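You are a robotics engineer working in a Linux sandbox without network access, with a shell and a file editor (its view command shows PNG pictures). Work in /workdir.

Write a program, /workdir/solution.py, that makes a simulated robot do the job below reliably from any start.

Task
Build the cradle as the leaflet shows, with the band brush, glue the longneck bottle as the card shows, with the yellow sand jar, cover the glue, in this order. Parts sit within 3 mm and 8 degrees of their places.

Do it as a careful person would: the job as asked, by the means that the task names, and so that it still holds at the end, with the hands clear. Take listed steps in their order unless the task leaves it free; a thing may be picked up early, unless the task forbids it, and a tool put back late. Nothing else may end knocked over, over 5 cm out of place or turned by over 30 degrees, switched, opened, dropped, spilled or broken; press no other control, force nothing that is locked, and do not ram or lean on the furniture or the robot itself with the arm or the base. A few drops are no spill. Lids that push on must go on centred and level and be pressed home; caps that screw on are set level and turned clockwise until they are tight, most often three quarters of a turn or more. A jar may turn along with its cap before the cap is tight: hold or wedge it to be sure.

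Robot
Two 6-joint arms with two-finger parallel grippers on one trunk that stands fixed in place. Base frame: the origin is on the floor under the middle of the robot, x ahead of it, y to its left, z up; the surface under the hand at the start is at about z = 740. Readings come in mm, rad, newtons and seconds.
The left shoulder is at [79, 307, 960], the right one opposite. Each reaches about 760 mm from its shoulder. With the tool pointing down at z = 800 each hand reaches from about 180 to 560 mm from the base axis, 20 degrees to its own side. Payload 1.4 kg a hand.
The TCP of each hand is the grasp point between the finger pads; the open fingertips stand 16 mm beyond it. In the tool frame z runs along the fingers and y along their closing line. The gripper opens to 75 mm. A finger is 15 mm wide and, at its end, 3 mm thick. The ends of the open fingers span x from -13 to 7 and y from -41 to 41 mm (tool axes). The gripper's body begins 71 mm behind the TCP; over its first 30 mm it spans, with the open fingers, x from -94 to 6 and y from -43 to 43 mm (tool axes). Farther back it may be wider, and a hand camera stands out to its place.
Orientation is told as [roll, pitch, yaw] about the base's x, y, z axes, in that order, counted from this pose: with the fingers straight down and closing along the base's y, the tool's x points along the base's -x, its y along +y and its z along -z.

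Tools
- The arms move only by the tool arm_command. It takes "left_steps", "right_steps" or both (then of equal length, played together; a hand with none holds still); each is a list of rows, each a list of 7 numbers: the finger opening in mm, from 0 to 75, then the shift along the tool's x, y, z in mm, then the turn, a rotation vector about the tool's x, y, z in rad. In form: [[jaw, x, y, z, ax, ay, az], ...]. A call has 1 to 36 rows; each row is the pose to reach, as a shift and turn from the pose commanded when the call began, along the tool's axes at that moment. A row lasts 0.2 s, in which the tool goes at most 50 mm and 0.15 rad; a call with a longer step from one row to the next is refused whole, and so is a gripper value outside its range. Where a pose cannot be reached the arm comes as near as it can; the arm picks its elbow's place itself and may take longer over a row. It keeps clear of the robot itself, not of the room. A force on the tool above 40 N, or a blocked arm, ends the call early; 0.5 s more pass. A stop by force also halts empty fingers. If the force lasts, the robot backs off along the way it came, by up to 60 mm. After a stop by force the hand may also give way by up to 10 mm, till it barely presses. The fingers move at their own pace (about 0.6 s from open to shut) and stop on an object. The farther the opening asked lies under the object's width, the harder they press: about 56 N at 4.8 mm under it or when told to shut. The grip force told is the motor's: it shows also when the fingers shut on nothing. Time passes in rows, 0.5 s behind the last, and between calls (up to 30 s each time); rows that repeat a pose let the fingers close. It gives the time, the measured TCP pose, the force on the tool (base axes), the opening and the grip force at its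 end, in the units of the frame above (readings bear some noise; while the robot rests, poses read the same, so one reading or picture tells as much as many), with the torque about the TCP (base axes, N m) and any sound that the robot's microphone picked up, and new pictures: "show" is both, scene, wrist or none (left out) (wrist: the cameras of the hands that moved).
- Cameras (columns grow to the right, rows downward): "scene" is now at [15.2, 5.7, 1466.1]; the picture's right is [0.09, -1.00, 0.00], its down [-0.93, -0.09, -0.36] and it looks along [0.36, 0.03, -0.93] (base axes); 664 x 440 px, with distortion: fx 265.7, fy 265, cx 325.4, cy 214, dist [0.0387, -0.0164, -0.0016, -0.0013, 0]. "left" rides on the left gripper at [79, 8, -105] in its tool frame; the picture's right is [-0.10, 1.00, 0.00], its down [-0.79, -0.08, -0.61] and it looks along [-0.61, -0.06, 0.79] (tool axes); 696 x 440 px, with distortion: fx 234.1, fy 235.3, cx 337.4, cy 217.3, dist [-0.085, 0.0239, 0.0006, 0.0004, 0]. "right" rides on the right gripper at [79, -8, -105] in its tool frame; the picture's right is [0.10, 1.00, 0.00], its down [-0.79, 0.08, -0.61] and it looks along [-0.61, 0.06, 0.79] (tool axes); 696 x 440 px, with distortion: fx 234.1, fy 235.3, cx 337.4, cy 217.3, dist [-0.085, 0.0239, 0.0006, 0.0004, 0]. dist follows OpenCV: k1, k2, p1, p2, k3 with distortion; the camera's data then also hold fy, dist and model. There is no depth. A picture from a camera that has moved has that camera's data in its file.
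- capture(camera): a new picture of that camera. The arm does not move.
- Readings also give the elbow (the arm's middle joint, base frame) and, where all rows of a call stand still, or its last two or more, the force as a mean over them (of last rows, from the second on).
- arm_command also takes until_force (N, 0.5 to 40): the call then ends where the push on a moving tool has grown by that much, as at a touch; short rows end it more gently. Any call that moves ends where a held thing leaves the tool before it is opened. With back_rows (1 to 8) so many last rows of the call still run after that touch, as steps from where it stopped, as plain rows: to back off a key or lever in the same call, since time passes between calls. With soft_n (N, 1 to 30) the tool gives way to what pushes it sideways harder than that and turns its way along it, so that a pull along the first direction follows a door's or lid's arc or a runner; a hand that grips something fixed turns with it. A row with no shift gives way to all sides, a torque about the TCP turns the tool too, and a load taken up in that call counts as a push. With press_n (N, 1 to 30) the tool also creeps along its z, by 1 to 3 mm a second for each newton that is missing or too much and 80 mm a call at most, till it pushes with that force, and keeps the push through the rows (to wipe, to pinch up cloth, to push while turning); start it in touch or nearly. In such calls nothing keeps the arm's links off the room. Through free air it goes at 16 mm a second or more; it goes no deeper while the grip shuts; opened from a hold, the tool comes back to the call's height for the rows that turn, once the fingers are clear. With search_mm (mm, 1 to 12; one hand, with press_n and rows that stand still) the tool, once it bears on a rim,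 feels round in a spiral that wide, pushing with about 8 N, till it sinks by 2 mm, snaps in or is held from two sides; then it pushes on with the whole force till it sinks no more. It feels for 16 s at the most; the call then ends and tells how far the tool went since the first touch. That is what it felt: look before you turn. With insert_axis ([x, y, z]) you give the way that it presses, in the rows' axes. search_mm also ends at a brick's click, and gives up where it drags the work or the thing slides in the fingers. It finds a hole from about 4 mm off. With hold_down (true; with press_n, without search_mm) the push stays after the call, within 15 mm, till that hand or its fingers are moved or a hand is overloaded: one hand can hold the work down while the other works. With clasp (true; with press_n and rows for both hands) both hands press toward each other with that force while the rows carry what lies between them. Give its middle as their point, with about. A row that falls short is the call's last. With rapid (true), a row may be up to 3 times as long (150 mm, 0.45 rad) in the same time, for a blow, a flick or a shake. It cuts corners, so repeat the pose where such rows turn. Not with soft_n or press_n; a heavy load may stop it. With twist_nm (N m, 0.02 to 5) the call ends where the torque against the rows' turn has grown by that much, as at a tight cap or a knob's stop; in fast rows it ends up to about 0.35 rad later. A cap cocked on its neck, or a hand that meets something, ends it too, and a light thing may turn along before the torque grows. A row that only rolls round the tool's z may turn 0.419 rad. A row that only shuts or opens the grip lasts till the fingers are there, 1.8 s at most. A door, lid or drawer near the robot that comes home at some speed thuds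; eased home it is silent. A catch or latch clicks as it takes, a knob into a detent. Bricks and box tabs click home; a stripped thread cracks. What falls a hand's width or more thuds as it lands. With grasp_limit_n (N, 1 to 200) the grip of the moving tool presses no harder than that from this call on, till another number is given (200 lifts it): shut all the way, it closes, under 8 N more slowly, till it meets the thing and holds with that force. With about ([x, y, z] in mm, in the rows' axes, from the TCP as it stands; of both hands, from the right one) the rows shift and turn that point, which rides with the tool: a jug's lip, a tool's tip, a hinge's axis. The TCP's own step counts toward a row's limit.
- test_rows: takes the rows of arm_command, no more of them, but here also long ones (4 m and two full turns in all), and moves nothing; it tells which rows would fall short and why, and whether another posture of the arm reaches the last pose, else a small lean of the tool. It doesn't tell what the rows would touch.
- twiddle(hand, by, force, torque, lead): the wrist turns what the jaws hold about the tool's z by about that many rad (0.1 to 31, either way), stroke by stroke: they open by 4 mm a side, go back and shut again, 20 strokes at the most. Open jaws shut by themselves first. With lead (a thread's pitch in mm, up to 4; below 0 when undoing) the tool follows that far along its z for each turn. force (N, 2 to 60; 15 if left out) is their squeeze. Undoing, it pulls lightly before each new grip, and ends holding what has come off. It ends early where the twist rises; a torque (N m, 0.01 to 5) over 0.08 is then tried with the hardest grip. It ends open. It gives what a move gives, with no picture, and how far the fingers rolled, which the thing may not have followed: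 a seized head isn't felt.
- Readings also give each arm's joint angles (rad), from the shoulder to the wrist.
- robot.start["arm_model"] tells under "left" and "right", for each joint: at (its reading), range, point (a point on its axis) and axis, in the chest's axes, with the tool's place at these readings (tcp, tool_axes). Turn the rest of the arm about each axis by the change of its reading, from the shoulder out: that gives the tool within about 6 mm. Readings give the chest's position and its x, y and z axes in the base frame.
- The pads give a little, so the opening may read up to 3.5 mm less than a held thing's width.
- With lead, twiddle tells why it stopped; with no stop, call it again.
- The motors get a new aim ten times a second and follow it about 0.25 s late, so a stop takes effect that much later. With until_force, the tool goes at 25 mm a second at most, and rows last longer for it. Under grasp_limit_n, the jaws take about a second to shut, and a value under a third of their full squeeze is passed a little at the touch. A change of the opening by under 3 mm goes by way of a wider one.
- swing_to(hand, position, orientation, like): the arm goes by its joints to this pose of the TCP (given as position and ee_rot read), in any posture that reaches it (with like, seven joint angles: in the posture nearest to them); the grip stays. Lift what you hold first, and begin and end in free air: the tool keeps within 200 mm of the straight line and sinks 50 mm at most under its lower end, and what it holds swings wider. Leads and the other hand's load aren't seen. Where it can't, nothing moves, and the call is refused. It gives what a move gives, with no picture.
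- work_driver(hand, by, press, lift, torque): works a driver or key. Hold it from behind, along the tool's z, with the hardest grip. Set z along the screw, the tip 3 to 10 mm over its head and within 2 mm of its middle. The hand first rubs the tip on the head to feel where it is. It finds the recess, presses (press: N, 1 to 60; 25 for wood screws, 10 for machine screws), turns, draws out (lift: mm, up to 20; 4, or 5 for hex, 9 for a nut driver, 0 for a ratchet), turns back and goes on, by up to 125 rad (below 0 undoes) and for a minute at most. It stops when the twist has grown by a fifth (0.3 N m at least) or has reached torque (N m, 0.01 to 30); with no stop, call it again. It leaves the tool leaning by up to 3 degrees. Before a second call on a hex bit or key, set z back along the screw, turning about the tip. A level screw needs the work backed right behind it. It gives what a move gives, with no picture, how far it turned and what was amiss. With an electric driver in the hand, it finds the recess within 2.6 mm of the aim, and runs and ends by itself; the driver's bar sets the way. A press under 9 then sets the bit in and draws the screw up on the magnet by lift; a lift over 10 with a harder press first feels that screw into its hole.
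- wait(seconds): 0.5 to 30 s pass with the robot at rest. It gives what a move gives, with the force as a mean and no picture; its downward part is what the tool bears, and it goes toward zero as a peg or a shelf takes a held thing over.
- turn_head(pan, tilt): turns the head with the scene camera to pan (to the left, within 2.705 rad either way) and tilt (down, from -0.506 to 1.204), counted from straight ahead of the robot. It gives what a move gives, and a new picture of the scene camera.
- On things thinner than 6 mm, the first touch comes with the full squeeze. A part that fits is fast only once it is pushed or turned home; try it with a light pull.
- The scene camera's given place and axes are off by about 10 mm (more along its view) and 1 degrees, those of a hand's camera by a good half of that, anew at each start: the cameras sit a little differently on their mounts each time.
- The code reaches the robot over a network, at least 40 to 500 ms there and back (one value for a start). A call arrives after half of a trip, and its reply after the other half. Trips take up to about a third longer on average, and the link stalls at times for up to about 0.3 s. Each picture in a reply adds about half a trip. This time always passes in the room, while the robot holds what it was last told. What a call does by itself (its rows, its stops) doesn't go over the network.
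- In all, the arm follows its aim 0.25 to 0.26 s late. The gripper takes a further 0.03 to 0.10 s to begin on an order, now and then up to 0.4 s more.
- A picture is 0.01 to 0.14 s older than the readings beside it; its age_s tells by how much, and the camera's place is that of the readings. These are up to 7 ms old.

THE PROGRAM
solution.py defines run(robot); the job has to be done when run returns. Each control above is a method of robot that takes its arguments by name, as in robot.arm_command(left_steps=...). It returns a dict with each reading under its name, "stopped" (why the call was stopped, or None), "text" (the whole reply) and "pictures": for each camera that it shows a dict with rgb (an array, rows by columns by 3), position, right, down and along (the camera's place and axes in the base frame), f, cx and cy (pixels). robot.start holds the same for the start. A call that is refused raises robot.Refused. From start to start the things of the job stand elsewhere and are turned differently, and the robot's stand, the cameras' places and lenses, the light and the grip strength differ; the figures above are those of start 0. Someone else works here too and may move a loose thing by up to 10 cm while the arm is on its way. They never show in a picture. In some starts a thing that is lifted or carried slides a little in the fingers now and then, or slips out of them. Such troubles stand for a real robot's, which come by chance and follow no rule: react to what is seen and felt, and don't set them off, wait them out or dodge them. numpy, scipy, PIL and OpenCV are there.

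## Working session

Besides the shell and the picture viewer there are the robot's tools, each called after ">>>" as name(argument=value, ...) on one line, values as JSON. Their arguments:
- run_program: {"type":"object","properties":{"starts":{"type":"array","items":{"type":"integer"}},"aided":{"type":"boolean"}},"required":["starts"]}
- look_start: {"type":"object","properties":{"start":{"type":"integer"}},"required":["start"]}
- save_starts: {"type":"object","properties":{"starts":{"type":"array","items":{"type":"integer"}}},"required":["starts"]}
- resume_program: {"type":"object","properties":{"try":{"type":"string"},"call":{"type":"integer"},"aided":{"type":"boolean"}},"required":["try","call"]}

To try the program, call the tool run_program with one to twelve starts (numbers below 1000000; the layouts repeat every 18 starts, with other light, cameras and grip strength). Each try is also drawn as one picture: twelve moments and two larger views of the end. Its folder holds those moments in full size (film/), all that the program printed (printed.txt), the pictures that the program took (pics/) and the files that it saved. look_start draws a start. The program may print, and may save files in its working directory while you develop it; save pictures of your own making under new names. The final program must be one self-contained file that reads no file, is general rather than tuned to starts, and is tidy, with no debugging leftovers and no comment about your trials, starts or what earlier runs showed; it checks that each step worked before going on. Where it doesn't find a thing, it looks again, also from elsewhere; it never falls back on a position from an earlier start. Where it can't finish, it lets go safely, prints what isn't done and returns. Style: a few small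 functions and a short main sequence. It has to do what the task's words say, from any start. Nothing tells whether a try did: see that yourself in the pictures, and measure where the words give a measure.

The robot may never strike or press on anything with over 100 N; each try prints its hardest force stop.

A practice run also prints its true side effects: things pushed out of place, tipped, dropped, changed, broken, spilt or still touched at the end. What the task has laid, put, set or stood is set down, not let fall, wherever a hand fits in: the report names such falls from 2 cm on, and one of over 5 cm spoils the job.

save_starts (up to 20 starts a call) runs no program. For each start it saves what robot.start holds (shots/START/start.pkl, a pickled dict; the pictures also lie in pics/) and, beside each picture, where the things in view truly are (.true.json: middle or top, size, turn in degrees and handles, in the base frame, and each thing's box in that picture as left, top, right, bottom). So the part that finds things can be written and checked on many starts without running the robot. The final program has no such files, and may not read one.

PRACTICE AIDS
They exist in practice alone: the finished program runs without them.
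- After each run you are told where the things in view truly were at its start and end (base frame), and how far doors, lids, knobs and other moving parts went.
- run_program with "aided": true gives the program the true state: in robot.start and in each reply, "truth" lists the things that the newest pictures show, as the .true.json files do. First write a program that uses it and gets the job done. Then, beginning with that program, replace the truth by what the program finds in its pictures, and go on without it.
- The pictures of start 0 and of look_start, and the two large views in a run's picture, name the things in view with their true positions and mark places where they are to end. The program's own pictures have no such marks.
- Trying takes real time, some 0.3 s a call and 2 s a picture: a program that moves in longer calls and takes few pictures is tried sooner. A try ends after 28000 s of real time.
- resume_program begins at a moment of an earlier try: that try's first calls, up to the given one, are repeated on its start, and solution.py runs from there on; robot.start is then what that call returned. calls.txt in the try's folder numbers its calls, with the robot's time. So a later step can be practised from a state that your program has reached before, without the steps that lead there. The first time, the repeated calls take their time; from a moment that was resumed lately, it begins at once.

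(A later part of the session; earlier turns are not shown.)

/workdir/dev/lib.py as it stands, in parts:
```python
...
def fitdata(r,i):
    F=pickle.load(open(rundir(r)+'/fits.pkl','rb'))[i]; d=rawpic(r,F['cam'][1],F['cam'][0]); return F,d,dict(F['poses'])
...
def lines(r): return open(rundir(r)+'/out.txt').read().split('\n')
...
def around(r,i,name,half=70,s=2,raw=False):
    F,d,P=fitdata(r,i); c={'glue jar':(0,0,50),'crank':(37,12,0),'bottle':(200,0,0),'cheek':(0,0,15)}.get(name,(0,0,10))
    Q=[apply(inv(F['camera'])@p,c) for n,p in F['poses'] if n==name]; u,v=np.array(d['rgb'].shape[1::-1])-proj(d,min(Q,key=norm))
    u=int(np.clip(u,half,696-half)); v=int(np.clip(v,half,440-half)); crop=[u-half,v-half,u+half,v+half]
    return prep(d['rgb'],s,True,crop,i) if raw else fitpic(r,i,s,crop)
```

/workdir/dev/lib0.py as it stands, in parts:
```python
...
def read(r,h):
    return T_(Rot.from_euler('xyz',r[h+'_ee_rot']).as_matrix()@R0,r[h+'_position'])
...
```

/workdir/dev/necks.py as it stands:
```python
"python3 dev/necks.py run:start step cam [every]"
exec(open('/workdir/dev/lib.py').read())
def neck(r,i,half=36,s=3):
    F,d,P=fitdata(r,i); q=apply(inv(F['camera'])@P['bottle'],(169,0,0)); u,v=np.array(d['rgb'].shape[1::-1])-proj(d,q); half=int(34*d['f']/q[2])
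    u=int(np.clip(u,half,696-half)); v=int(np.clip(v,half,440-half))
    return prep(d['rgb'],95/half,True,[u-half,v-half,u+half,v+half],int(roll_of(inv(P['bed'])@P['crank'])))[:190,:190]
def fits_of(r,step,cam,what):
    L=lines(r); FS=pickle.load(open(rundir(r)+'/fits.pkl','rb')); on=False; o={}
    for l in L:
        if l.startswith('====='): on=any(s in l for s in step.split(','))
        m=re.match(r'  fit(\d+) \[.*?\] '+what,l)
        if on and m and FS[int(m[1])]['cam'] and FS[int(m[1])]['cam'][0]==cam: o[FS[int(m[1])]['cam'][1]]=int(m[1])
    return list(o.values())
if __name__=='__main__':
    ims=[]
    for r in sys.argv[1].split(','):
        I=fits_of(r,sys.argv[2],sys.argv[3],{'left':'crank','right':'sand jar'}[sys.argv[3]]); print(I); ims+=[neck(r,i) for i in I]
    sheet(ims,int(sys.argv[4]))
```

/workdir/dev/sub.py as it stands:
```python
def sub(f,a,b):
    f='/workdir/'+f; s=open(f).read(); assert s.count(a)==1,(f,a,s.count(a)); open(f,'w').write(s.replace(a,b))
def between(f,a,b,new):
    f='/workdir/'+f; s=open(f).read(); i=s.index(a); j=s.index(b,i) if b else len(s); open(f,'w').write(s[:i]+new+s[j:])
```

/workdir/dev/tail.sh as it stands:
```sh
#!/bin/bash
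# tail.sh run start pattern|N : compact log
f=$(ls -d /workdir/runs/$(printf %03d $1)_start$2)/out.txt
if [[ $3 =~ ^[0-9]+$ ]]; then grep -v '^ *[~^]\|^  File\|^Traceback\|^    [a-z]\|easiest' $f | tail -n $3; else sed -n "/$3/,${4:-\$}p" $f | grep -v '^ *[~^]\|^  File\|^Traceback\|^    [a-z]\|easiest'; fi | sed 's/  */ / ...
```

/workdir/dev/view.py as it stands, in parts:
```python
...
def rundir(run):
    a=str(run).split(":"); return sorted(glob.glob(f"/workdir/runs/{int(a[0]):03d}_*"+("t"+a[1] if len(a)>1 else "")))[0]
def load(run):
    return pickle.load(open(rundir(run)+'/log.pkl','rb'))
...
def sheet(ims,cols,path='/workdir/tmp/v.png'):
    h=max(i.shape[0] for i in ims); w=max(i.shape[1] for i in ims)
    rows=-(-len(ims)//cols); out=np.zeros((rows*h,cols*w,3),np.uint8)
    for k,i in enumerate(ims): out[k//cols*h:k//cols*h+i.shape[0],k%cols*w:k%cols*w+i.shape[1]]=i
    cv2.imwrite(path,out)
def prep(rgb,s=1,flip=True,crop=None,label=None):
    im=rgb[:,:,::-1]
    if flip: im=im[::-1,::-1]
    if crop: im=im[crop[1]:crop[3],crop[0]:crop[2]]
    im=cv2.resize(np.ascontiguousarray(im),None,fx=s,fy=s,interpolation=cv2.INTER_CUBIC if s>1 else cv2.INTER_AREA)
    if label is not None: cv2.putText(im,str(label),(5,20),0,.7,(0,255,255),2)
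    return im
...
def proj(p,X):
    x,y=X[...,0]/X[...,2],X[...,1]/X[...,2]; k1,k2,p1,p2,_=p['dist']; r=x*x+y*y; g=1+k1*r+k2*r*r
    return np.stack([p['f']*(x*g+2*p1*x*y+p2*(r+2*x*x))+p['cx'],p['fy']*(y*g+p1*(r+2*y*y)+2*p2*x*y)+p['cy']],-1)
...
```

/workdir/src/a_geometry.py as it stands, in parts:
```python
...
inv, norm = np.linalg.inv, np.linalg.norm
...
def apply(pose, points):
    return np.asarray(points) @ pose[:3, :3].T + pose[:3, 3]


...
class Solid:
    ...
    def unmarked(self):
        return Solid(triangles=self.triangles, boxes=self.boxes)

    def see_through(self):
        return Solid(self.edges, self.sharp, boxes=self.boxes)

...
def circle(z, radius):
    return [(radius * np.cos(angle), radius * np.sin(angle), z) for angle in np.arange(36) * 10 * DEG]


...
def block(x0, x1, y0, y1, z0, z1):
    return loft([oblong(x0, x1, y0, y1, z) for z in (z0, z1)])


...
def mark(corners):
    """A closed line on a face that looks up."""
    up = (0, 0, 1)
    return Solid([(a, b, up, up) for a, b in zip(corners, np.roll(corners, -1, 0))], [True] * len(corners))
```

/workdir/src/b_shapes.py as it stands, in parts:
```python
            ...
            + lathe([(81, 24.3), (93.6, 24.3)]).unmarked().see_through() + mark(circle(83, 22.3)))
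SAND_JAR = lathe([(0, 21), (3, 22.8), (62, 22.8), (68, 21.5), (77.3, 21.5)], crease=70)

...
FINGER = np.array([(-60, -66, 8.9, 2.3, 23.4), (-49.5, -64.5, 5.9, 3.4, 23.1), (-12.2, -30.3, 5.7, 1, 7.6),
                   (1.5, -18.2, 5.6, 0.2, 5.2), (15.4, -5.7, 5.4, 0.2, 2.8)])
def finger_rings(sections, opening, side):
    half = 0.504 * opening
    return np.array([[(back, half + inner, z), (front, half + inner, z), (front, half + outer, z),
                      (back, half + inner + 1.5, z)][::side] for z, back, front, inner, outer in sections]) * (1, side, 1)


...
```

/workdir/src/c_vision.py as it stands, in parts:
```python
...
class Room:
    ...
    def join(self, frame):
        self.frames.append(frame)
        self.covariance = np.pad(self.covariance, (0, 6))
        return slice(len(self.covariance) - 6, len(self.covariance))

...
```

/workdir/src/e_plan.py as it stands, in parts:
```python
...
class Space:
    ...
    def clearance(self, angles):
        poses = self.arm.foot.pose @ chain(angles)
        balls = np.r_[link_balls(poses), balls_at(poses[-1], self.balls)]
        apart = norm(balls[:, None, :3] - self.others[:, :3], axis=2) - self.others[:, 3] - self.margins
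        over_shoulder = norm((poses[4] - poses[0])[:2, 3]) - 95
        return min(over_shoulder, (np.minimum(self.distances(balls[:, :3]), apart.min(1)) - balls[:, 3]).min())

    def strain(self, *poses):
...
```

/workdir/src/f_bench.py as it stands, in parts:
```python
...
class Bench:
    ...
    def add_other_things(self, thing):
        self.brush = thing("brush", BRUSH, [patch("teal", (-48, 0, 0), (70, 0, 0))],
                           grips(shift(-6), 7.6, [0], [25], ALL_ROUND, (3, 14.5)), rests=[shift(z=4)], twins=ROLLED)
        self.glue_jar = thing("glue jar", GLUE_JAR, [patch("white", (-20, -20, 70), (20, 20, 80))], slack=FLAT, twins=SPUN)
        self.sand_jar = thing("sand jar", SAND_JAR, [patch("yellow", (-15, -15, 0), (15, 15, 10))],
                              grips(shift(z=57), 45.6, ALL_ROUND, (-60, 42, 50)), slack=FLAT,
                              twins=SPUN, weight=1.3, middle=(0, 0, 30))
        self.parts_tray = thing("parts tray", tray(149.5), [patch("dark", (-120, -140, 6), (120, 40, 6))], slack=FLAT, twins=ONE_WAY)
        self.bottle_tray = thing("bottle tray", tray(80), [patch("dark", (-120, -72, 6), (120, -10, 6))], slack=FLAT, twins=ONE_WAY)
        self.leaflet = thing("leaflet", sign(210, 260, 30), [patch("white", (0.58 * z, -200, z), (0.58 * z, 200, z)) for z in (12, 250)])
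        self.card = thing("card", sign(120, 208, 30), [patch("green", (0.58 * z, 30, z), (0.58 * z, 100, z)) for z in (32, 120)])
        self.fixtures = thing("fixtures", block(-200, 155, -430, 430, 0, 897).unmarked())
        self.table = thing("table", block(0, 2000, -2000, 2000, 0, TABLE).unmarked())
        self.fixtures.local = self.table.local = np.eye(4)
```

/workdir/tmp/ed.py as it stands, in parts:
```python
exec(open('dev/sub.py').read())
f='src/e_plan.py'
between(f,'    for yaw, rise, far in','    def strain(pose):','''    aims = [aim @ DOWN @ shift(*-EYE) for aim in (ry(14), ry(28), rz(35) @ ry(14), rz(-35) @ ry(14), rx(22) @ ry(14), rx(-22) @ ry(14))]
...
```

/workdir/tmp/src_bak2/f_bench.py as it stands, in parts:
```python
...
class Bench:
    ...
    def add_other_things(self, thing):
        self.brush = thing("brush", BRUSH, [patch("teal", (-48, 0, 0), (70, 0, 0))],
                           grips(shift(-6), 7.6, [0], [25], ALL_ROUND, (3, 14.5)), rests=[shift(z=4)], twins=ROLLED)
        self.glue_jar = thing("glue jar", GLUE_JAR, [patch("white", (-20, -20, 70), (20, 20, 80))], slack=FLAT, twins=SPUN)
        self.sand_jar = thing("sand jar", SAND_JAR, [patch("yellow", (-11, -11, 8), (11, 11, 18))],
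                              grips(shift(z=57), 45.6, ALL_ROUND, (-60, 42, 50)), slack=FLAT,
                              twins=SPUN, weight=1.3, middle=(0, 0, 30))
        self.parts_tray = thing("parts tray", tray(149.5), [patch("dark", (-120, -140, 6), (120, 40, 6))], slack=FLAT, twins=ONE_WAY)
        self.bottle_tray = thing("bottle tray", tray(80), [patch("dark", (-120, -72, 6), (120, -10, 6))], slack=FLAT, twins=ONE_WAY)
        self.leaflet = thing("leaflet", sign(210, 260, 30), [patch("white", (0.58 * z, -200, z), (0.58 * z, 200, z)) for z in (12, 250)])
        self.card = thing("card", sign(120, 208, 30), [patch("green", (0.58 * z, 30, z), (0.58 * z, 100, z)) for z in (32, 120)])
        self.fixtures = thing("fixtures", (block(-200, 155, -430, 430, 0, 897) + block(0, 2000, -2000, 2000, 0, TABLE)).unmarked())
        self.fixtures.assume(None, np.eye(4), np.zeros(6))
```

```bash
cd /workdir && python3 - <<'E'
import sys; sys.path.insert(0,'dev')
from sub import *
sub('src/e_plan.py','''        over_shoulder = norm((poses[4] - poses[0])[:2, 3]) - 95
        return min(over_shoulder, (np''','''        over_shoulder = norm((poses[4] - poses[0])[:2, 3]) - 95
        from_upper_arm = norm(balls[5:, None, :3] - np.linspace(*poses[1:3, :3, 3], 6), axis=2).min() - 75
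        return min(over_shoulder, from_upper_arm, (np''')
sub('src/f_bench.py','''block(-200, 155, -430, 430, 0, 897).unmarked())''','''(block(-200, 155, -430, 430, 0, 897)
                                           + block(-200, 100, -100, 100, 0, 1600).see_through()).unmarked())''')
sub('src/b_shapes.py','(77.3, 21.5)], crease=70)','(77.3, 21.6)], crease=70) + mark(circle(77.3, 19.4))')
E
for s in 144 146 147 148 149 153 155; do echo "#$s"; dev/tail.sh 31 $s '= set_crank' '/= glue/' | grep '^ trim\|^ in \|^ push\|heard\|Trouble' | sed 's/(.longn/(/; s/(.crank cor.,/(/; s/eck .,//; s/(.end stop.*), (/(/' | cut -c1-120 | awk '/trim/{n++} n<3 || /Trouble|heard|^ in/' | head -32; done
```

```text
#144
 trim [17.66 -0.12 -0.43 -0.15 0 0.03]
 in [5.3 0.69 -0.74 0.15 -0.39 0.19] [( [308, 91, 809], -34), ( [383, 213, 798], 147)]
 push 2 [0.13 0.23 -1.45 0.07 -0.01 0.11] [( [381, 209, 798], 147)]
 push 3.5 [-0.18 0.43 -0.78 0.12 0.01 0.14] [( [381, 209, 798], 147)]
 [404] arm_command {'heard': 'snap'}
 push 5 [-0.68 0.4 -0.33 0.09 0.09 0.22] [( [380, 209, 798], 147)]
#146
 trim [17.19 -0.39 0.49 0.02 -0.13 0.12]
 in [4.21 0.57 -0.47 -0.04 0.13 -0.05] [( [357, 31, 809], -33), ( [439, 148, 820], -32)]
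 push 2 [-0.67 0.24 -0.83 0.04 -0.21 -0.08] [( [436, 145, 820], -32)]
 push 3.5 [-0.86 0.57 -0.63 -0.02 -0.24 -0.13] [( [436, 145, 820], -32)]
 push 5 [-2.35 -0.3 -0.44 0.1 -0.45 -0.27] [( [436, 145, 820], -32)]
 push 6.5 [-2.36 -0.25 -0.35 0.04 -0.37 -0.32] [( [437, 145, 820], -32)]
 push 8 [-2.72 -0.27 -0.26 0.02 -0.43 -0.42] [( [437, 145, 820], -32)]
 push 9.5 [-2.91 -0.3 -0.26 0.02 -0.46 -0.47] [( [437, 145, 820], -32)]
 push 11 [-3.65 -0.35 -0.23 0.01 -0.56 -0.55] [( [436, 145, 819], -32)]
 push 12.5 [-4.18 -0.42 -0.2 0.01 -0.65 -0.69] [( [436, 145, 819], -32)]
 trim [16.8 -0.15 0.08 -0.13 -0.18 -0.01]
 in [3.22 -0.06 -0.93 0.13 -0.03 -0.04] [( [357, 31, 809], -32), ( [438, 147, 819], -32)]
 push 2 [-0.34 -0.45 -0.41 0.39 0.01 0.08] [( [436, 145, 819], -33)]
 push 3.5 [-2 0.28 -0.33 0.23 -0.25 -0.38] [( [436, 145, 819], -32)]
 push 5 [-2.37 0.7 -0.29 0.08 -0.31 -0.48] [( [436, 145, 819], -32)]
 push 6.5 [-2.39 0.54 -0.07 0.02 -0.31 -0.48] [( [436, 145, 819], -32)]
 push 8 [-2.75 0.71 0.38 -0.09 -0.36 -0.58] [( [436, 145, 819], -32)]
 push 9.5 [-2.94 0.03 0.18 -0.04 -0.39 -0.63] [( [436, 145, 819], -32)]
 push 11 [-3.31 -0.03 0.2 -0.04 -0.44 -0.73] [( [436, 145, 818], -32)]
 push 12.5 [-3.32 -0.05 0.19 -0.04 -0.44 -0.73] [( [436, 145, 818], -32)]
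 in [4.03 -0.86 -0.39 0.06 0.26 -0.12] [( [357, 31, 809], -33), ( [438, 149, 818], -32)]
Trouble: the crank did not click
 in [5.58 -0.42 -0.48 0.18 0.15 0.19] [( [356, 29, 809], -33), ( [439, 148, 820], -32)]
 in [4.51 -0.2 -0.27 0.32 0.05 0.19] [( [356, 29, 809], -33), ( [438, 146, 819], -32)]
 in [5.05 -0.52 -0.34 0.25 0.01 0.05] [( [356, 29, 809], -33), ( [438, 147, 819], -32)]
Trouble: the crank did not click
 in [3.79 -0.55 0.18 -0.03 0.16 -0.15] [( [356, 28, 809], -32), ( [437, 146, 819], -32)]
 in [4.15 -0.57 -0.18 -0.05 0.22 0.01] [( [356, 28, 809], -33), ( [437, 147, 819], -32)]
 in [4.26 0.93 0.03 -0.13 -0.08 -0.1 ] [( [354, 28, 809], -32), ( [436, 147, 819], -32)]
Trouble: the crank did not click
Trouble: found no way to grip the crank
#147
 trim [15.98 0.1 -0.84 0.36 -0.01 -0.31]
 in [8.45 1.16 -0.6 0.07 0.37 0.39] [( [330, 35, 809], 150), ( [405, 163, 822], -30)]
 push 2 [-2.75 0.41 -0.39 -0.01 -0.14 -0.27] [( [400, 153, 820], -27)]
 push 3.5 [-2.74 -0.35 -0.5 0.09 -0.16 -0.27] [( [401, 153, 820], -27)]
 push 5 [-3.46 -0.45 -0.42 0.15 -0.49 -0.45] [( [401, 153, 820], -27)]
 push 6.5 [-3.65 -0.48 -0.34 0.12 -0.43 -0.52] [( [401, 153, 820], -26)]
 push 8 [-4.01 -0.55 -0.36 0.12 -0.44 -0.63] [( [401, 153, 820], -26)]
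 push 9.5 [-4.36 -0.61 -0.38 0.13 -0.46 -0.74] [( [401, 153, 820], -26)]
 push 11 [-4.72 -0.67 -0.39 0.13 -0.47 -0.86] [( [401, 153, 820], -26)]
 push 12.5 [-5.25 -0.74 -0.41 0.14 -0.49 -1.03] [( [401, 153, 820], -25)]
 trim [17.46 -0.51 0.43 -0.11 0.06 -0.05]
 in [10.47 1.17 2.13 -0.45 0.9 0.19] [( [330, 35, 809], 150), ( [409, 163, 822], -30)]
 in [6.54 0.57 -0.21 0.17 0.36 0.18] [( [330, 35, 809], 150), ( [405, 160, 821], -29)]
Trouble: the crank did not click
 in [3.96 -0.09 -0.62 -0.11 0.11 -0.18] [( [329, 33, 809], 150), ( [403, 158, 820], -26)]
 in [6.24 -0.06 -1.39 0.35 0.22 0.11] [( [329, 33, 809], 150), ( [404, 159, 820], -28)]
 in [5.4 1 -0.59 0.21 0.25 -0.02] [( [329, 33, 809], 150), ( [404, 158, 820], -27)]
Trouble: the crank did not click
 in [7.73 0.02 -0.74 0.02 0.31 0.52] [( [328, 32, 809], -32), ( [403, 160, 820], -31)]
 in [8.24 0.59 -0.56 0.11 0.7 0.5 ] [( [329, 32, 809], -36), ( [403, 160, 820], -32)]
 in [6.85 -0.1 -1.23 0.12 0.27 0.15] [( [329, 32, 809], -37), ( [403, 158, 820], -29)]
Trouble: the crank did not click
 in [5.13 -0.1 -1.01 0.18 0.08 -0.04] [( [329, 33, 809], 163), ( [410, 153, 807], -29)]
 [647] arm_command {'heard': 'snap'}
#148
 trim [16.04 0.03 -0.15 -0.18 -0.48 0.71]
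 in [8.88 2.12 0.07 0.01 -0.12 -0.48] [( [369, -72, 809], -38), ( [463, 45, 798], -34)]
 [499] arm_command {'heard': 'snap'}
 push 2 [-4.65 0.09 -0.08 -0.05 -0.52 0.35] [( [455, 35, 799], -36)]
#149
 trim [16.54 -0.97 0.13 0.09 0.06 0.04]
 in [9.09 -0.59 0.58 -0.17 0.71 0.21] [( [378, 14, 809], -37), ( [471, 131, 817], -36)]
 push 2 [-2.62 -0.42 0.27 0.03 -0.45 0.1 ] [( [465, 122, 818], -36)]
 push 3.5 [-3.51 -0.24 0.27 -0.02 -0.44 -0.24] [( [465, 122, 818], -35)]
 push 5 [-4.39 -0.21 0.17 0.01 -0.6 -0.49] [( [465, 122, 818], -35)]
 push 6.5 [-5.08 -0.32 0.21 0.02 -0.79 -0.64] [( [465, 121, 818], -35)]
 push 8 [-5.43 -0.36 0.27 0.01 -0.85 -0.73] [( [465, 121, 818], -35)]
 push 9.5 [-5.43 -0.38 0.28 0.01 -0.85 -0.73] [( [465, 121, 818], -35)]
 push 11 [-5.6 -0.41 0.32 0.01 -0.88 -0.78] [( [465, 121, 818], -35)]
 push 12.5 [-6 -0.7 -0.04 0.11 -0.95 -0.88] [( [465, 121, 818], -35)]
 trim [15.46 0.33 -0.38 0.06 -0.19 0.03]
 in [5.45 -0.14 0.26 -0.18 0.27 0.04] [( [378, 14, 809], -37), ( [468, 126, 818], -36)]
 push 2 [-2.07 0.26 -0.44 0.11 -0.21 -0.15] [( [465, 121, 819], -36)]
 push 3.5 [-2.3 0.28 -0.3 0.08 -0.24 -0.19] [( [465, 121, 819], -36)]
 push 5 [-2.71 0.23 -0.23 0.07 -0.31 -0.28] [( [465, 121, 819], -36)]
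 push 6.5 [-3.13 -0.02 -0.23 0.02 -0.37 -0.37] [( [465, 121, 819], -36)]
 push 8 [-3.53 -0.06 -0.16 0.01 -0.43 -0.47] [( [465, 121, 819], -36)]
 push 9.5 [-3.58 -0.08 -0.15 0.01 -0.43 -0.46] [( [465, 121, 819], -36)]
 [380] arm_command {'heard': 'snap'}
 push 11 [-4.66 -0.12 -0.12 0.07 -0.66 -0.39] [( [465, 121, 818], -36)]
 [381] arm_command {'heard': 'pop'}
#153
Trouble: the crank lies where no hand can pick it up
 trim [16.35 1.58 0.57 0.35 0.03 0.09]
 in [10.26 -0.02 -2.18 0.01 -0.51 -1.15] [( [413, 54, 809], -28), ( [480, 188, 797], 153)]
 trim [17.68 0.09 -0.14 -0.01 -0.32 0.27]
 in [10.04 0.9 -0.41 0.05 -0.65 -0.73] [( [412, 54, 809], -28), ( [478, 187, 798], 154)]
 in [5.55 0.31 -0.62 -0.07 -0.34 -0.08] [( [412, 54, 809], -28), ( [475, 183, 797], 155)]
 [399] arm_command {'heard': 'snap'}
#155
Trouble: found no way to grip the crank
Trouble: found no way to grip the crank
Trouble: found no way to grip the crank
 trim [16.35 -2.53 -0.75 -0.64 0.37 0.16]
 in [6.52 -0.69 -0.47 0 -0.53 0.39] [( [419, -3, 809], -32), ( [487, 129, 805], 149)]
 [422] arm_command {'heard': 'snap'}
 push 2 [-4.34 -0.28 0.57 0.11 0.48 0.01] [( [481, 120, 806], 149)]
```

```bash
cd /workdir && cat > tmp/un.py <<'E'
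exec(open('/workdir/dev/necks.py').read().split("if __name")[0])
ims=[]
for s in (146,147,149,144,148,153,155):
    r=f'31:{s}'; L={x['n']:x for x in load(r)}; n0=[n for n,x in L.items() if 'press_crank' in x.get('caller',[])][0]
    FS=pickle.load(open(rundir(r)+'/fits.pkl','rb'))
    for cam in ('left','right'):
        i=max(i for i,F in FS.items() if F['cam'] and F['cam'][0]==cam and F['call']<n0-(cam=='right')*9); F,d,P=fitdata(r,i)
        if cam=='left':
            T=inv(P['crank'])@L[F['cam'][1]]['tool']; tips=apply(T,finger_rings(FINGER,23,1)).reshape(-1,3)
            print(s,'tcp',T[:3,3],'x',T[:3,0],'z',T[:3,2],'min finger x',tips[8:,0].min().round(1),'open',L[n0]['left_gripper_width'],L[n0]['right_gripper_width'])
        q=apply(inv(F['camera'])@P['crank'],(20,0,0)); u,v=np.array([696,440])-proj(d,q); h=int(45*234/q[2]); u=int(np.clip(u,h,696-h)); v=int(np.clip(v,h,440-h))
        ims.append(prep(d['rgb'],110/h,True,[u-h,v-h,u+h,v+h],s)[:220,:220])
sheet(ims[::2]+ims[1::2],7)
E
python3 tmp/un.py | cut -c1-420
```

```text
146 tcp [19.5  5.7 -3.5] x [-0.9 -0.4  0.3] z [ 0.5 -0.8  0.4] min finger x 8.2 open 22.6 59.6
147 tcp [20.9  6.  -0.7] x [-0.9 -0.5  0.1] z [ 0.5 -0.8  0.1] min finger x 9.7 open 22.8 59.5
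149 tcp [20.2  6.5 -3.6] x [-0.9 -0.4  0.3] z [ 0.5 -0.8  0.4] min finger x 9.0 open 22.6 59.4
144 tcp [23.8 -2.5  1.2] x [-1.   0.2 -0.2] z [ 0.3  0.7 -0.6] min finger x 15.1 open 22.9 59.5
148 tcp [28.8 -5.2 -4. ] x [0.9 0.3 0.2] z [-0.4  0.7  0.6] min finger x 5.1 open 22.7 59.4
153 tcp [21.7 -3.7  1. ] x [-1.   0.2 -0.1] z [ 0.2  0.9 -0.3] min finger x 13.1 open 22.4 59.4
155 tcp [29.5 -0.2  5. ] x [ 0.9  0.1 -0.4] z [-0.4  0.1 -0.9] min finger x 6.8 open 22.8 59.5
```

View /workdir/tmp/v.png

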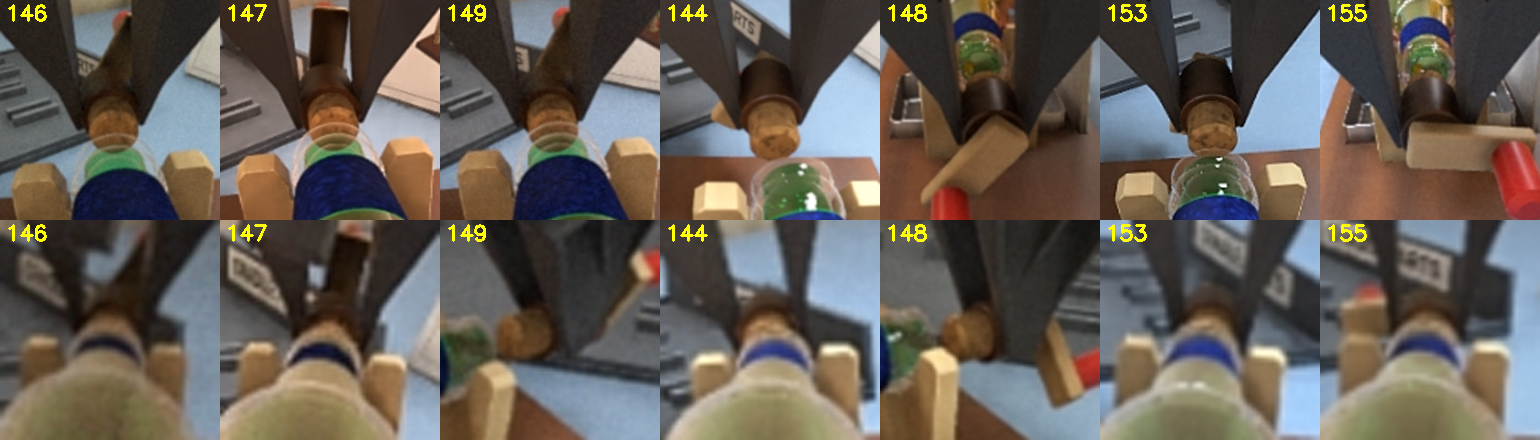

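```bash
cd /workdir && for s in 150 151 154 155; do echo "#$s"; dev/tail.sh 31 $s '= set_crank' '/= glue/' | grep -v 'leaflet\|card\|bed+\|^ at\|agreement' | cut -c1-90 | awk '/Trouble/{n++} n<1 || /Trouble/' | head -18; done
```

```text
#150
===== set_crank [328] cpu 71 wall 17.1
 fit267 [333] crank 1 0.92 [2.7 -2.7 -4.1 -4 -2 -0.1] T [-5.3 0.3 2.9]
 fit268 [333] crank 1 0.92 [0.4 0.1 -0.8 0 -0.3 0 ] T [-5.3 0.6 3.4]
 fit269 [335] crank 1 0.89 [-3.8 0.7 2.5 -0.1 0.2 0 ] T [-6 -1.2 1.9]
 fit270 [337] crank 1 0.82 [0 -0.5 0.7 0.1 0.2 -0.1] T [-5.9 -1.2 1.7]
 fit271 [343] crank 1 0.68 [1.7 -0.9 0.7 -0.1 -0.5 -0.2] T [-7.8 0.6 0.8]
 fit272 [343] crank 1 0.67 [0.1 0 0.1 0 0 0 ] T [-7.8 0.7 0.8]
 fit273 [343] crank 1 0.67 [0.2 0.1 0.3 0 0 0 ] T [-7.7 0.9 0.9]
 fit274 [343] crank 1 0.68 [0.2 0.1 0.3 -0.1 0 0 ] T [-7.7 0.9 0.9]
 fit275 [345] crank 1 0.67 [-0.5 -0.3 -1.2 0 -0.1 0 ] T [-8.9 -0.1 0.7]
 fit276 [347] crank 1 0.70 [0.6 -0.5 -1.3 0.1 0.1 0 ] T [-8.6 -0.4 0.6]
Trouble: the crank is not where it should be
Trouble: the crank is not where it should be
Trouble: the crank is not where it should be
Trouble: found no way to grip the crank
#151
===== set_crank [321] cpu 83 wall 19
 fit355 [326] crank 1 0.81 [2.1 -0.4 -0.9 -1 0.5 0.1] T [6.5 7.9 1 ]
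 fit356 [326] crank 1 0.82 [0.3 0 -0.3 0 -0.1 0 ] T [6.3 8 1.2]
 fit357 [328] crank 1 0.77 [-0.9 1.8 0.9 0.4 0.4 0.1] T [6.5 6.9 0.8]
 fit358 [330] crank 1 0.73 [-1 -0.2 0.1 0.1 0.3 0 ] T [7 6.7 0.7]
 fit359 [336] crank 1 0.76 [-2.3 -2.4 2 -0.3 0 0.4] T [6.9 5.7 0 ]
 fit360 [336] crank 1 0.75 [0 0 0 0 0 0.] T [6.9 5.7 -0.1]
 fit361 [338] crank 1 0.74 [-0.5 0 0 0 0 -0.1] T [7.1 5.7 0 ]
 fit362 [340] crank 1 0.72 [-1.3 -0.2 -1.5 0 0.1 -0.1] T [6.6 4.9 0.2]
Trouble: the crank is not where it should be
Trouble: the crank is not where it should be
Trouble: the crank is not where it should be
Trouble: found no way to grip the crank
#154
===== set_crank [384] cpu 100 wall 20.7
 fit327 [389] crank 1 0.77 [-0.5 0.4 1.1 -0.4 0.4 -0.3] T [11.4 0.4 2.5]
 fit328 [389] crank 1 0.77 [0 0.1 0 0.1 0 -0.1] T [11.4 0.4 2.5]
 fit329 [391] crank 1 0.74 [0.7 0.1 0.3 0 -0.1 -0.1] T [11.5 0.2 2.2]
 fit330 [393] crank 1 0.62 [0.7 -0.9 -0.8 -0.1 -0.2 0 ] T [11.2 0.2 1.7]
 fit331 [400] crank 1 0.76 [2.4 -1.3 -0.6 -0.1 -0.6 0.3] T [5.3 0.3 1.6]
 fit332 [400] crank 1 0.75 [0.1 0.1 -0.1 0 0 0 ] T [5.3 0.1 1.6]
 fit333 [400] crank 1 0.75 [0.8 0.5 -0.5 -0.1 0.1 0 ] T [5.8 -0.6 1.3]
 fit334 [400] crank 1 0.75 [0.8 0.4 -0.5 -0.1 0 0 ] T [5.8 -0.6 1.3]
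Trouble: found no way to grip the crank
Trouble: found no way to hand the crank over
Trouble: found no way to hand the crank over
Trouble: the crank is not where it should be
#155
===== set_crank [334] cpu 101 wall 20.1
 fit317 [339] crank 1 0.83 [-1.8 1 -4.3 0.3 -2.5 0 ] T [1 0.3 0.6]
 fit318 [339] crank 1 0.83 [-0.1 0 -0.2 0 -0.1 -0.1] T [0.9 0.4 0.8]
 fit319 [341] crank 1 0.79 [0.5 0.4 -0.3 0.2 0.1 0 ] T [1.2 0.4 0.9]
 fit320 [343] crank 1 0.67 [0.6 -0.6 0.5 0.2 0 -0.1] T [1.3 0 0.7]
 fit321 [350] crank 1 0.83 [1.7 2.5 0.7 1.1 -0.5 0.7] T [1.3 1.7 0.5]
 fit322 [350] crank 1 0.82 [0 0 0 0.2 0 0.1] T [1.3 1.8 0.5]
Trouble: found no way to grip the crank
Trouble: found no way to grip the crank
Trouble: found no way to grip the crank
```

```bash
cd /workdir && cat > tmp/un.py <<'E'
exec(open('/workdir/dev/necks.py').read().split("if __name")[0])
ims=[]
for s in (144,146,147,148,149,150,151,153,154,155):
    r=f'31:{s}'; L={x['n']:x for x in load(r)}; FS=pickle.load(open(rundir(r)+'/fits.pkl','rb')); n0=int(re.findall(r'set_crank +\[(\d+)','\n'.join(lines(r)))[0])
    G=[n for n,x in L.items() if n>n0 and x['args'].get('grasp_limit_n')==50][:2]
    for n in G:
        h=L[n]['hand']; i=max(i for i,F in FS.items() if F['call']<n); F,d,P=fitdata(r,i); T=inv(P['crank'])@L[n]['tool']
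        if norm(T[:3,3])<100: print(s,n,h,'tcp',T[:3,3],'y',T[:3,1],'z',T[:3,2],'open',L[n][h+'_gripper_width'],L[n+1][h+'_gripper_width'])
        if s in(150,151) and h=='left': ims.append(around(r,i,'crank',90,2,True)); ims.append(around(r,i-1,'crank',90,2,True))
sheet(ims,4)
E
python3 tmp/un.py | cut -c1-420;  dev/tail.sh 31 150 '= set_crank' | grep -v '^ fit\|agreement' | cut -c1-150
```

```text
144 364 right tcp [68.1 30.4  8.2] y [ 0.  -0.9  0.3] z [-0.3 -0.3 -0.9] open 12.5 12.5
144 376 left tcp [22.3 -3.4  3.6] y [0.  0.6 0.8] z [ 0.2  0.7 -0.6] open 22.9 22.9
146 352 right tcp [23.8 -0.7  5.7] y [ 1. -0.  0.] z [ 0.   0.2 -1. ] open 47.0 47.0
146 361 left tcp [18.5  6.2 -3.4] y [ 0.  -0.5 -0.9] z [ 0.5 -0.7  0.4] open 22.6 22.6
147 376 right tcp [63.8 27.6 -0.7] y [-0.   0.9 -0.3] z [ 0.  -0.3 -0.9] open 12.6 12.6
147 387 left tcp [18.6  6.7 -1.3] y [-0.  -0.2 -1. ] z [ 0.5 -0.9  0.1] open 22.8 22.8
148 462 right tcp [68.4 26.6  8.9] y [-0.  -1.  -0.2] z [-0.3  0.2 -0.9] open 13.0 12.8
148 474 left tcp [30.4 -6.1 -4.5] y [ 0.   0.6 -0.8] z [-0.4  0.7  0.6] open 22.7 22.7
149 322 right tcp [24.8 -1.3  6.9] y [ 1. -0.  0.] z [ 0.   0.2 -1. ] open 47.0 47.0
149 332 left tcp [19.1  7.1 -3.8] y [-0.  -0.5 -0.9] z [ 0.5 -0.8  0.4] open 22.6 22.6
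150 339 right tcp [31.8 -1.8  9.3] y [ 0.  -1.  -0.2] z [-0.4  0.2 -0.9] open 22.6 22.6
150 351 left tcp [30.6 -1.3 -8.4] y [-0.  1.  0.] z [-0.4 -0.   0.9] open 33.4 33.4
151 332 right tcp [18.  -2.5  7.4] y [-0.   1.   0.2] z [ 0.5  0.1 -0.9] open 22.8 22.8
151 342 left tcp [18.7  3.  -6.6] y [-0.  -0.9 -0.3] z [ 0.5 -0.3  0.8] open 35.4 35.4
153 347 right tcp [70.5 24.7  8.8] y [ 0.  -1.  -0.2] z [-0.5  0.1 -0.9] open 12.5 12.5
153 358 left tcp [22.4 -5.5  1.4] y [0.  0.4 0.9] z [ 0.3  0.9 -0.3] open 22.8 22.8
154 396 right tcp [30.6 -6.1  1.5] y [ 0.  -0.3 -0.9] z [-0.4  0.9 -0.3] open 22.8 22.8
155 346 right tcp [32.   0.5  9.2] y [-0. -1.  0.] z [-0.4 -0.  -0.9] open 22.5 22.5
155 397 left tcp [30.9 -2.2  6.9] y [ 0.  -1.  -0.2] z [-0.4  0.2 -0.9] open 22.8 22.8
===== set_crank [328] cpu 71 wall 17.1
Trouble: the crank is not where it should be
 at ['set_crank:1658', 'fetch:1192', 'hand_over:1168', 'grasp:1123'] call 351
Trouble: the crank is not where it should be
 at ['set_crank:1658', 'fetch:1192', 'hand_over:1168', 'grasp:1123'] call 370
Trouble: the crank is not where it should be
 at ['set_crank:1658', 'fetch:1192', 'hand_over:1168', 'grasp:1123'] call 388
 spot crank 0.8 [416 -149 748.] [-5.7 -1 1.4]
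Trouble: found no way to grip the crank
Not done: aborted
END calls 415 t 869.6 cpu 99 wall 25
```

```bash
cd /workdir && dev/tail.sh 31 152 '= set_part cheek .86' | grep -v 'leaflet\|card\|bed+\|agreement' | awk '/^ fit/{k=$2; c[k]++; if(c[k]>3) next} {print}' | cut -c1-100 | head -70
```

```text
===== set_part cheek [86] cpu 34 wall 5.8
 fit61 [89] cheek+cheek 8 0.76 [1.2 1.8 -0.1 0.2 -0.4 -0.2] T [7.7 -0.7 0 ]
 fit62 [89] cheek 1 0.86 [-0.2 0.1 0 0.1 -0.1 0.1] T [7.7 -1 0 ]
 fit63 [91] cheek 1 None FAIL [0 0 0 0 0 -0.] T [7.7 -1 0 ]
Trouble: the cheek is not where it should be
 at ['set_part:1609', 'fetch:1188', 'grasp:1117'] call 91
 fit64 [98] cheek 1 0.85 [-1.1 -0.9 0.9 -0.5 0.3 -0.7] T [8.2 -1.8 -0.9]
 fit65 [98] cheek 1 0.85 [0.2 0.7 2.9 -0.5 -0.5 0.2] T [6.8 -1.8 1.2]
 fit66 [98] cheek 1 0.26 FAIL [0 0 0 0 0 -0.] T [-75.3 0.5 21 ]
 spot cheek 0.82 [486 283 747.] [7.8 -1.9 -0.6]
 fit73 [102] cheek 1 0.94 [-0.9 0.3 -0.8 -0.8 0.8 0.2] T [8.2 -1.3 0.2]
 fit74 [102] cheek 1 0.93 [0 0.2 0 -0.3 0 0 ] T [8.6 -1.3 0.1]
 fit75 [104] cheek 1 0.78 [-0.8 0 0.1 0 0.1 -0.3] T [8.6 -0.9 0.1]
 fit76 [106] cheek 1 0.89 [0.3 -0.8 -0.4 1.2 0.4 -0.1] T [7.5 -1 0.3]
 fit77 [114] bed 1 0.94 [-1.8 2.9 -1.7 0.2 0.7 0.3] T [6.6 -1.3 0 ]
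 fit78 [114] bed 1 0.79 [-0.8 9.1 -2.2 0.4 -0.1 0.5] T [7.6 -1.6 0 ]
 fit79 [114] cheek 1 0.76 [-0.6 0.4 0.5 0.1 0.4 0.1] T [7.6 -1.5 -1 ]
 fit85 [117] bed 1 0.91 [-1 -0.5 0.3 -0.1 0.4 0 ] T [7.5 -1.5 0 ]
 fit86 [117] bed 1 0.76 [0.3 0.4 0.1 -0.1 -0.1 0 ] T [7.7 -1.5 0 ]
 fit87 [117] cheek 1 0.65 [0 0 0 0 -0.1 0.1] T [6.8 -1.5 -0.6]
 trim [0.39 0.26 1.02 0.13 -0.1 0.21]
 press 7 [0.72 -2.2 5.27] [0.62 -2.13 7.46 -3.64 -0.16 -0.16]
 press 5.5 [-0.81 1.35 3.12] [-0.81 1.35 3.12 -4.21 0.19 -0.11]
 press 2 [-1.78 2.23 -0.77] [-1.78 2.23 -0.77 0.26 0.28 -0.25]
 [123] arm_command {'left hand out of reach, approached as far as the arm can': "row 6 (row 6: the a
 fit95 [126] cheek 1 0.71 [0.1 0.3 0.3 -0.2 -0.2 -0.1] T [6.9 -1.2 -0.3]
 fit96 [126] cheek 1 0.75 [0.1 0 -0.1 0.1 0.1 0.4] T [6.8 -1.2 -0.3]
 fit97 [126] cheek 1 0.71 [0.9 0.2 0.3 -0.3 -1.5 -0.1] T [6.7 -1.5 -0.3]
 sits [0.15 0.29 0.26 -0.09 -0.13 0.27]
===== set_part cheek [126] cpu 40 wall 7.1
 fit104 [131] cheek+roller 7 0.67 [-0.8 -0.7 -0.6 0 0.1 0.1] T [7.2 -0.6 0 ]
 fit105 [131] cheek 1 0.91 [-0.1 0 0 0 0.1 0 ] T [7.3 -0.7 0 ]
 fit106 [133] cheek 1 None FAIL [0 0 0 0 0 0.] T [7.3 -0.7 0 ]
Trouble: the cheek is not where it should be
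 at ['set_part:1609', 'fetch:1188', 'grasp:1117'] call 133
 fit107 [140] cheek 1 0.76 [-1.3 -0.6 0.5 0.4 -0.7 -0.3] T [7.8 -2.1 -0.5]
 fit108 [140] cheek 1 0.75 [0.4 -0.7 3.4 0.9 0.4 -0.3] T [8.6 -2 0.6]
 fit109 [140] cheek 1 0.28 FAIL [0 0 0 0 0 -0.] T [-2.9 4.2 21 ]
 spot cheek 0.71 [484 228 746.] [8.5 -2.2 -0.3]
 fit116 [144] cheek 1 0.89 [-1.4 -0.2 0.6 -1.9 0.4 0.1] T [8.9 -1.2 -0.9]
 fit117 [144] cheek 1 0.88 [0 0 0.1 -0.5 0.1 0 ] T [9.1 -1.2 -1 ]
 fit118 [146] cheek 1 None FAIL [0 0 0 0 0 0.] T [9.1 -1.2 -1 ]
Trouble: the cheek is not where it should be
 at ['set_part:1609', 'fetch:1188', 'grasp:1117'] call 146
 fit119 [153] cheek 1 0.81 [-1.2 -0.9 -0.1 1.3 -0.7 0 ] T [8 0.1 -0.9]
 fit120 [153] cheek 1 0.82 [1.2 -0.3 4.7 0 -0.2 0.3] T [7.8 0 -0.6]
 fit121 [153] cheek 1 0.24 FAIL [0 0 0 0 0 -0.] T [-16.8 -7.6 21 ]
 spot cheek 0.77 [485 226 747.] [7.8 0 -0.6]
 fit127 [157] cheek 1 0.87 [-1.1 -0.8 0.1 1.1 -0.4 0.1] T [8.8 -1 -0.7]
 fit128 [157] cheek 1 0.93 [0 -0.5 0.3 0.2 0 0 ] T [9.2 -1.1 -1 ]
 fit129 [159] cheek 1 None FAIL [0 0 0 0 0 -0.] T [9.2 -1.1 -1 ]
Trouble: the cheek is not where it should be
 at ['set_part:1609', 'fetch:1188', 'grasp:1117'] call 159
 fit130 [166] cheek 1 0.78 [0 -0.3 -1.3 -1.3 0.1 0.1] T [9 -1 0.3]
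 fit131 [166] cheek 1 0.79 [-0.4 1.4 3.4 -0.2 0.6 0 ] T [8.6 -1.1 0.7]
 fit132 [166] cheek 1 0.20 FAIL [0 0 0 0 0 0.] T [-71.5 82.6 21 ]
 spot cheek 0.73 [484 227 746.] [9 -0.9 -0.2]
 fit139 [170] cheek 1 0.93 [0.1 0.1 -0.1 -0.8 -0.2 0 ] T [9.4 -0.9 -0.1]
 fit140 [170] cheek 1 0.93 [0 -0.1 -0.1 -0.3 0 0 ] T [9.4 -0.9 -0.1]
 fit141 [172] cheek 1 None FAIL [0 0 0 0 0 -0.] T [9.4 -0.9 -0.1]
Trouble: the cheek is not where it should be
 at ['set_part:1609', 'fetch:1188', 'grasp:1117'] call 172
Not done: aborted
END calls 172 t 374.8 cpu 47 wall 8
```

```bash
cd /workdir && for s in 144 146 147 148 149 150 151 153 154 155; do echo "#$s"; dev/tail.sh 31 $s '= set_part pan' '/= set_part end/' | grep '^ trim\|^ press\|sits\|Trouble\|stopped' | sed 's/press [0-9.]* \[[^]]*\]/p/' | tr '\n' ' ' | cut -c1-1500; echo; done
```

```text
#144
 trim [-0.42 0.24 3.14 0.28 0.06 -0.03]  p [-4.98 4.09 12.24 3.18 5.09 0.07]  p [1.14 -0.54 11.68 2.97 4.73 0.52]  p [1.95 -3.53 5.76 2.32 4.87 0.15]  p [2.53 -2.26 3.48 -0.57 -0.48 -0.23]  p [1.78 -0.91 3.26 -0.17 -0.73 -0.21]  p [2.57 -2.56 3.8 -0.55 -0.93 -0.15]  sits [-0.34 -0.24 -0.38 0.27 2.44 0.25] 

#146
 trim [-0.41 -0.51 2.35 -0.29 -0.29 0.02]  p [-4.8 -9.59 10.49 -3.67 5.07 -0.19]  p [0.85 -0.37 6.74 -3.08 4.44 0.38]  p [2.14 -0.94 4.1 -0.05 -0.38 -0.06]  p [2.7 -0.95 3.99 -0.06 -0.76 0.02]  p [3 -0.38 4.08 0.07 -0.79 -0.21]  sits [-1.25 0.05 -0.93 1.11 2.14 -0.63] 

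#147
 trim [-0.04 0.53 0.93 0.19 0.65 0.14]  p [-2.92 -7.5 10.74 -3.21 4.92 -0.35]  p [1.43 -1.47 5.84 -3.48 4.38 0.04]  p [2.86 -1.02 5.87 -0.55 -1.28 0.16]  p [2.16 -0.58 5.57 -0.44 -1.03 0.11]  p [3.59 -0.53 6.08 -0.17 -1.41 -0.2 ] Trouble: the pan did not go home  trim [0.26 -0.5 -1.15 -0.37 0.3 -0.08]  p [-3.66 -7.07 10.61 -3.36 4.98 -0.26]  p [1.04 0.52 9.3 -2.88 4.42 -0.01]  p [1.62 0.69 8.94 -2.99 4.55 -0.08]  p [3.41 2.75 9.39 -2.39 4.49 -0.51]  p [3.11 2.6 7.04 0.52 -0.87 -0.17]  p [2.69 2.04 6.18 0.46 -0.95 -0.09]  p [3.93 2.79 7.01 0.75 -1.31 -0.3 ] Trouble: the pan did not go home  trim [-0.79 0.01 1.84 0.12 -0.2 0.01]  p [-6.6 -6.11 8.77 -3.05 5.44 -0.17]  p [1.65 1.8 8.49 -2.99 4.47 -0.26]  p [2.14 2.51 9 -2.59 4.72 -0.44]  p [2.22 3.38 8.8 -2.28 4.74 -0.55]  p [2.72 1.88 3.55 0.31 -0.92 -0.01]  p [2.67 1.32 3.09 0.3 -0.85 -0.1 ]  p [3.56 2 3.68 0.59 -1.07 -0.37]  sits [0.49 -0.8 0.12 -0.07 0.41 0.06] 

#148
 trim [0.02 -0.62 0.77 -0.11 -0.03 0.06]  p [-6.29 -4.83 10.82 -2.79 5.45 -0.06]  p [1.45 -0.55 11.18 -2.3 4.59 -0.19]  p [1.81 1.49 9.94 -2.81 4.85 0.02]  p [1.92 1.85 10.03 -2.69 4.81 0.02]  p [1.54 1.37 10.11 -0.41 0.06 0.22]  p [1.82 1.06 9.34 -0.26 -0.13 0.22]  p [2.88 2.4 9.21 0.16 -0.49 0.11] Trouble: the pan did not go home  trim [0.41 -0.03 -0.2 0.24 -0.21 -0.07]  p [-6.9 -5.33 9.63 -3.11 5.44 -0.08]  p [0.68 1.11 8.47 -2.09 4.77 -0.63]  p [2.31 0.87 10.06 -2.53 4.79 -0.45]  p [3.11 1 9.1 -2.62 4.55 -0.51]  p [1.96 1.59 6.85 0.17 -0.25 -0.21]  p [2.19 1.06 6.49 0.25 -0.43 -0.32]  p [3.24 2.49 7.15 0.69 -0.75 -0.19] Trouble: the pan did not go home  trim [0.24 -0.51 1.78 0.17 0.49 0.03]  p [-6.69 -3.73 9.42 -2.42 5.77 -0.11]  p [0.68 0.71 5.55 -2.53 5.02 -0.55]  p [1.65 1.32 6.97 0.27 0.09 -0.22]  p [2.06 0.61 6.29 0.39 -0.25 -0.38]  p [2.78 1.25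 6.63 0.58 -0.47 -0.25] Trouble: the pan did not go home  trim [0.77 -0.18 -0.5 -0.32 0.19 0.22]  p [-4.45 -4.63 9.89 -3.15 5.19 -0.02]  p [-0.26 0.77 7.23 -2.42 5.11 -0.44]  p [1.47 1.27 6.69 -0.2 -0.26 0 ]  p [0.07 1.85 4.89 0.5 0 -0.15]  p [0.61 2.63 5.28 0.74 -0.18 -0.05]  sits [-0.89 0.52 -0.55 -0.12 2.22 0.07] 

#149
 trim [-0.21 -0.03 1.89 0.03 0.17 0.01]  p [-3.59 8.87 11.38 3.73 4.76 0.17]  p [-0.25 -0.48 6.91 2.84 5.06 -0.07]  p [0.63 0.16 5.41 -0.33 -0.03 0.19]  p [1.18 0.23 4.18 0.38 -0.2 0.31]  p [2.48 -0.53 4.61 0.2 -0.6 0.37]  sits [0.51 0.02 -1.35 0.04 -0.52 0.17] 

#150
 trim [0.18 0.4 0.96 0.08 0.25 0.12]  p [6.77 -6.65 11.02 -3.42 -5.26 0.03]  p [-0.89 0.89 8.28 -3.09 -3.88 -0.26]  p [-1.17 1.89 8.64 -2.75 -4.86 -0.3 ]  p [-1.65 2.48 8.78 -2.58 -4.75 -0.09]  p [-1.68 0.94 4.71 -0.01 0.17 0.11]  p [-1.03 1.31 4.84 0.13 0.67 -0.3 ]  p [-1.76 1.57 4.93 0.26 0.83 -0.01]  sits [-0.4 -0.06 -1.08 -0.16 0.25 0.23] 

#151
 trim [-0.22 -0.58 -0.76 -0.06 0.7 -0.22]  p [5.39 6.06 10.98 3.3 -4.74 -0.23]  p [0.35 0.44 9.66 3.19 -4.77 -0.12]  p [-1.67 0.54 6.59 3.28 -4.81 -0.13]  p [-2.25 0.56 3.83 0.2 0.44 -0.2 ]  p [-3.25 0.96 3.31 0.18 0.84 -0.3 ]  p [-4.08 0.01 3.66 -0.05 1.07 -0.42]  sits [-0.27 -0.07 -1.08 -1.84 0.18 -0.55] 

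#153
 trim [-0.86 -0.12 2.16 0.1 0.03 -0.09]  p [-5.28 -6.09 8.95 -3.29 5.08 0.04]  p [3.27 0.82 6.59 -2.95 3.8 -0.32]  p [4.03 0.06 1.44 -0.33 -0.41 -0.3 ]  sits [0.57 -0.5 -1.31 0.49 0.98 0.19] 

#154
 trim [-0.07 -1.15 1.26 0.14 -0.09 0.06]  p [4.44 2.68 9.69 2.48 -5.01 -0.05]  p [0.24 -1.43 7.13 2.63 -4.77 -0.32]  p [0.26 -1.22 2.82 -0.25 -0.61 -0.21]  p [-0.13 -0.69 2.46 -0.18 -0.32 -0.17]  p [-1.02 -2.42 2.13 -0.57 -0.02 -0.08]  sits [0.05 -0.65 -1.04 -0.42 0.31 0.03] 

#155
 trim [-0.66 0.93 1.66 0.42 -0.02 0.08]  p [-4.41 -9.16 9.45 -3.48 4.98 -0.21]  p [0.91 -1.1 5.89 -3.29 4.63 0.11]  p [1.54 -1.11 0.63 -0.19 0.24 -0.16]  sits [0.4 -0.25 -0.77 -0.56 -0.6 -0.17] 
```

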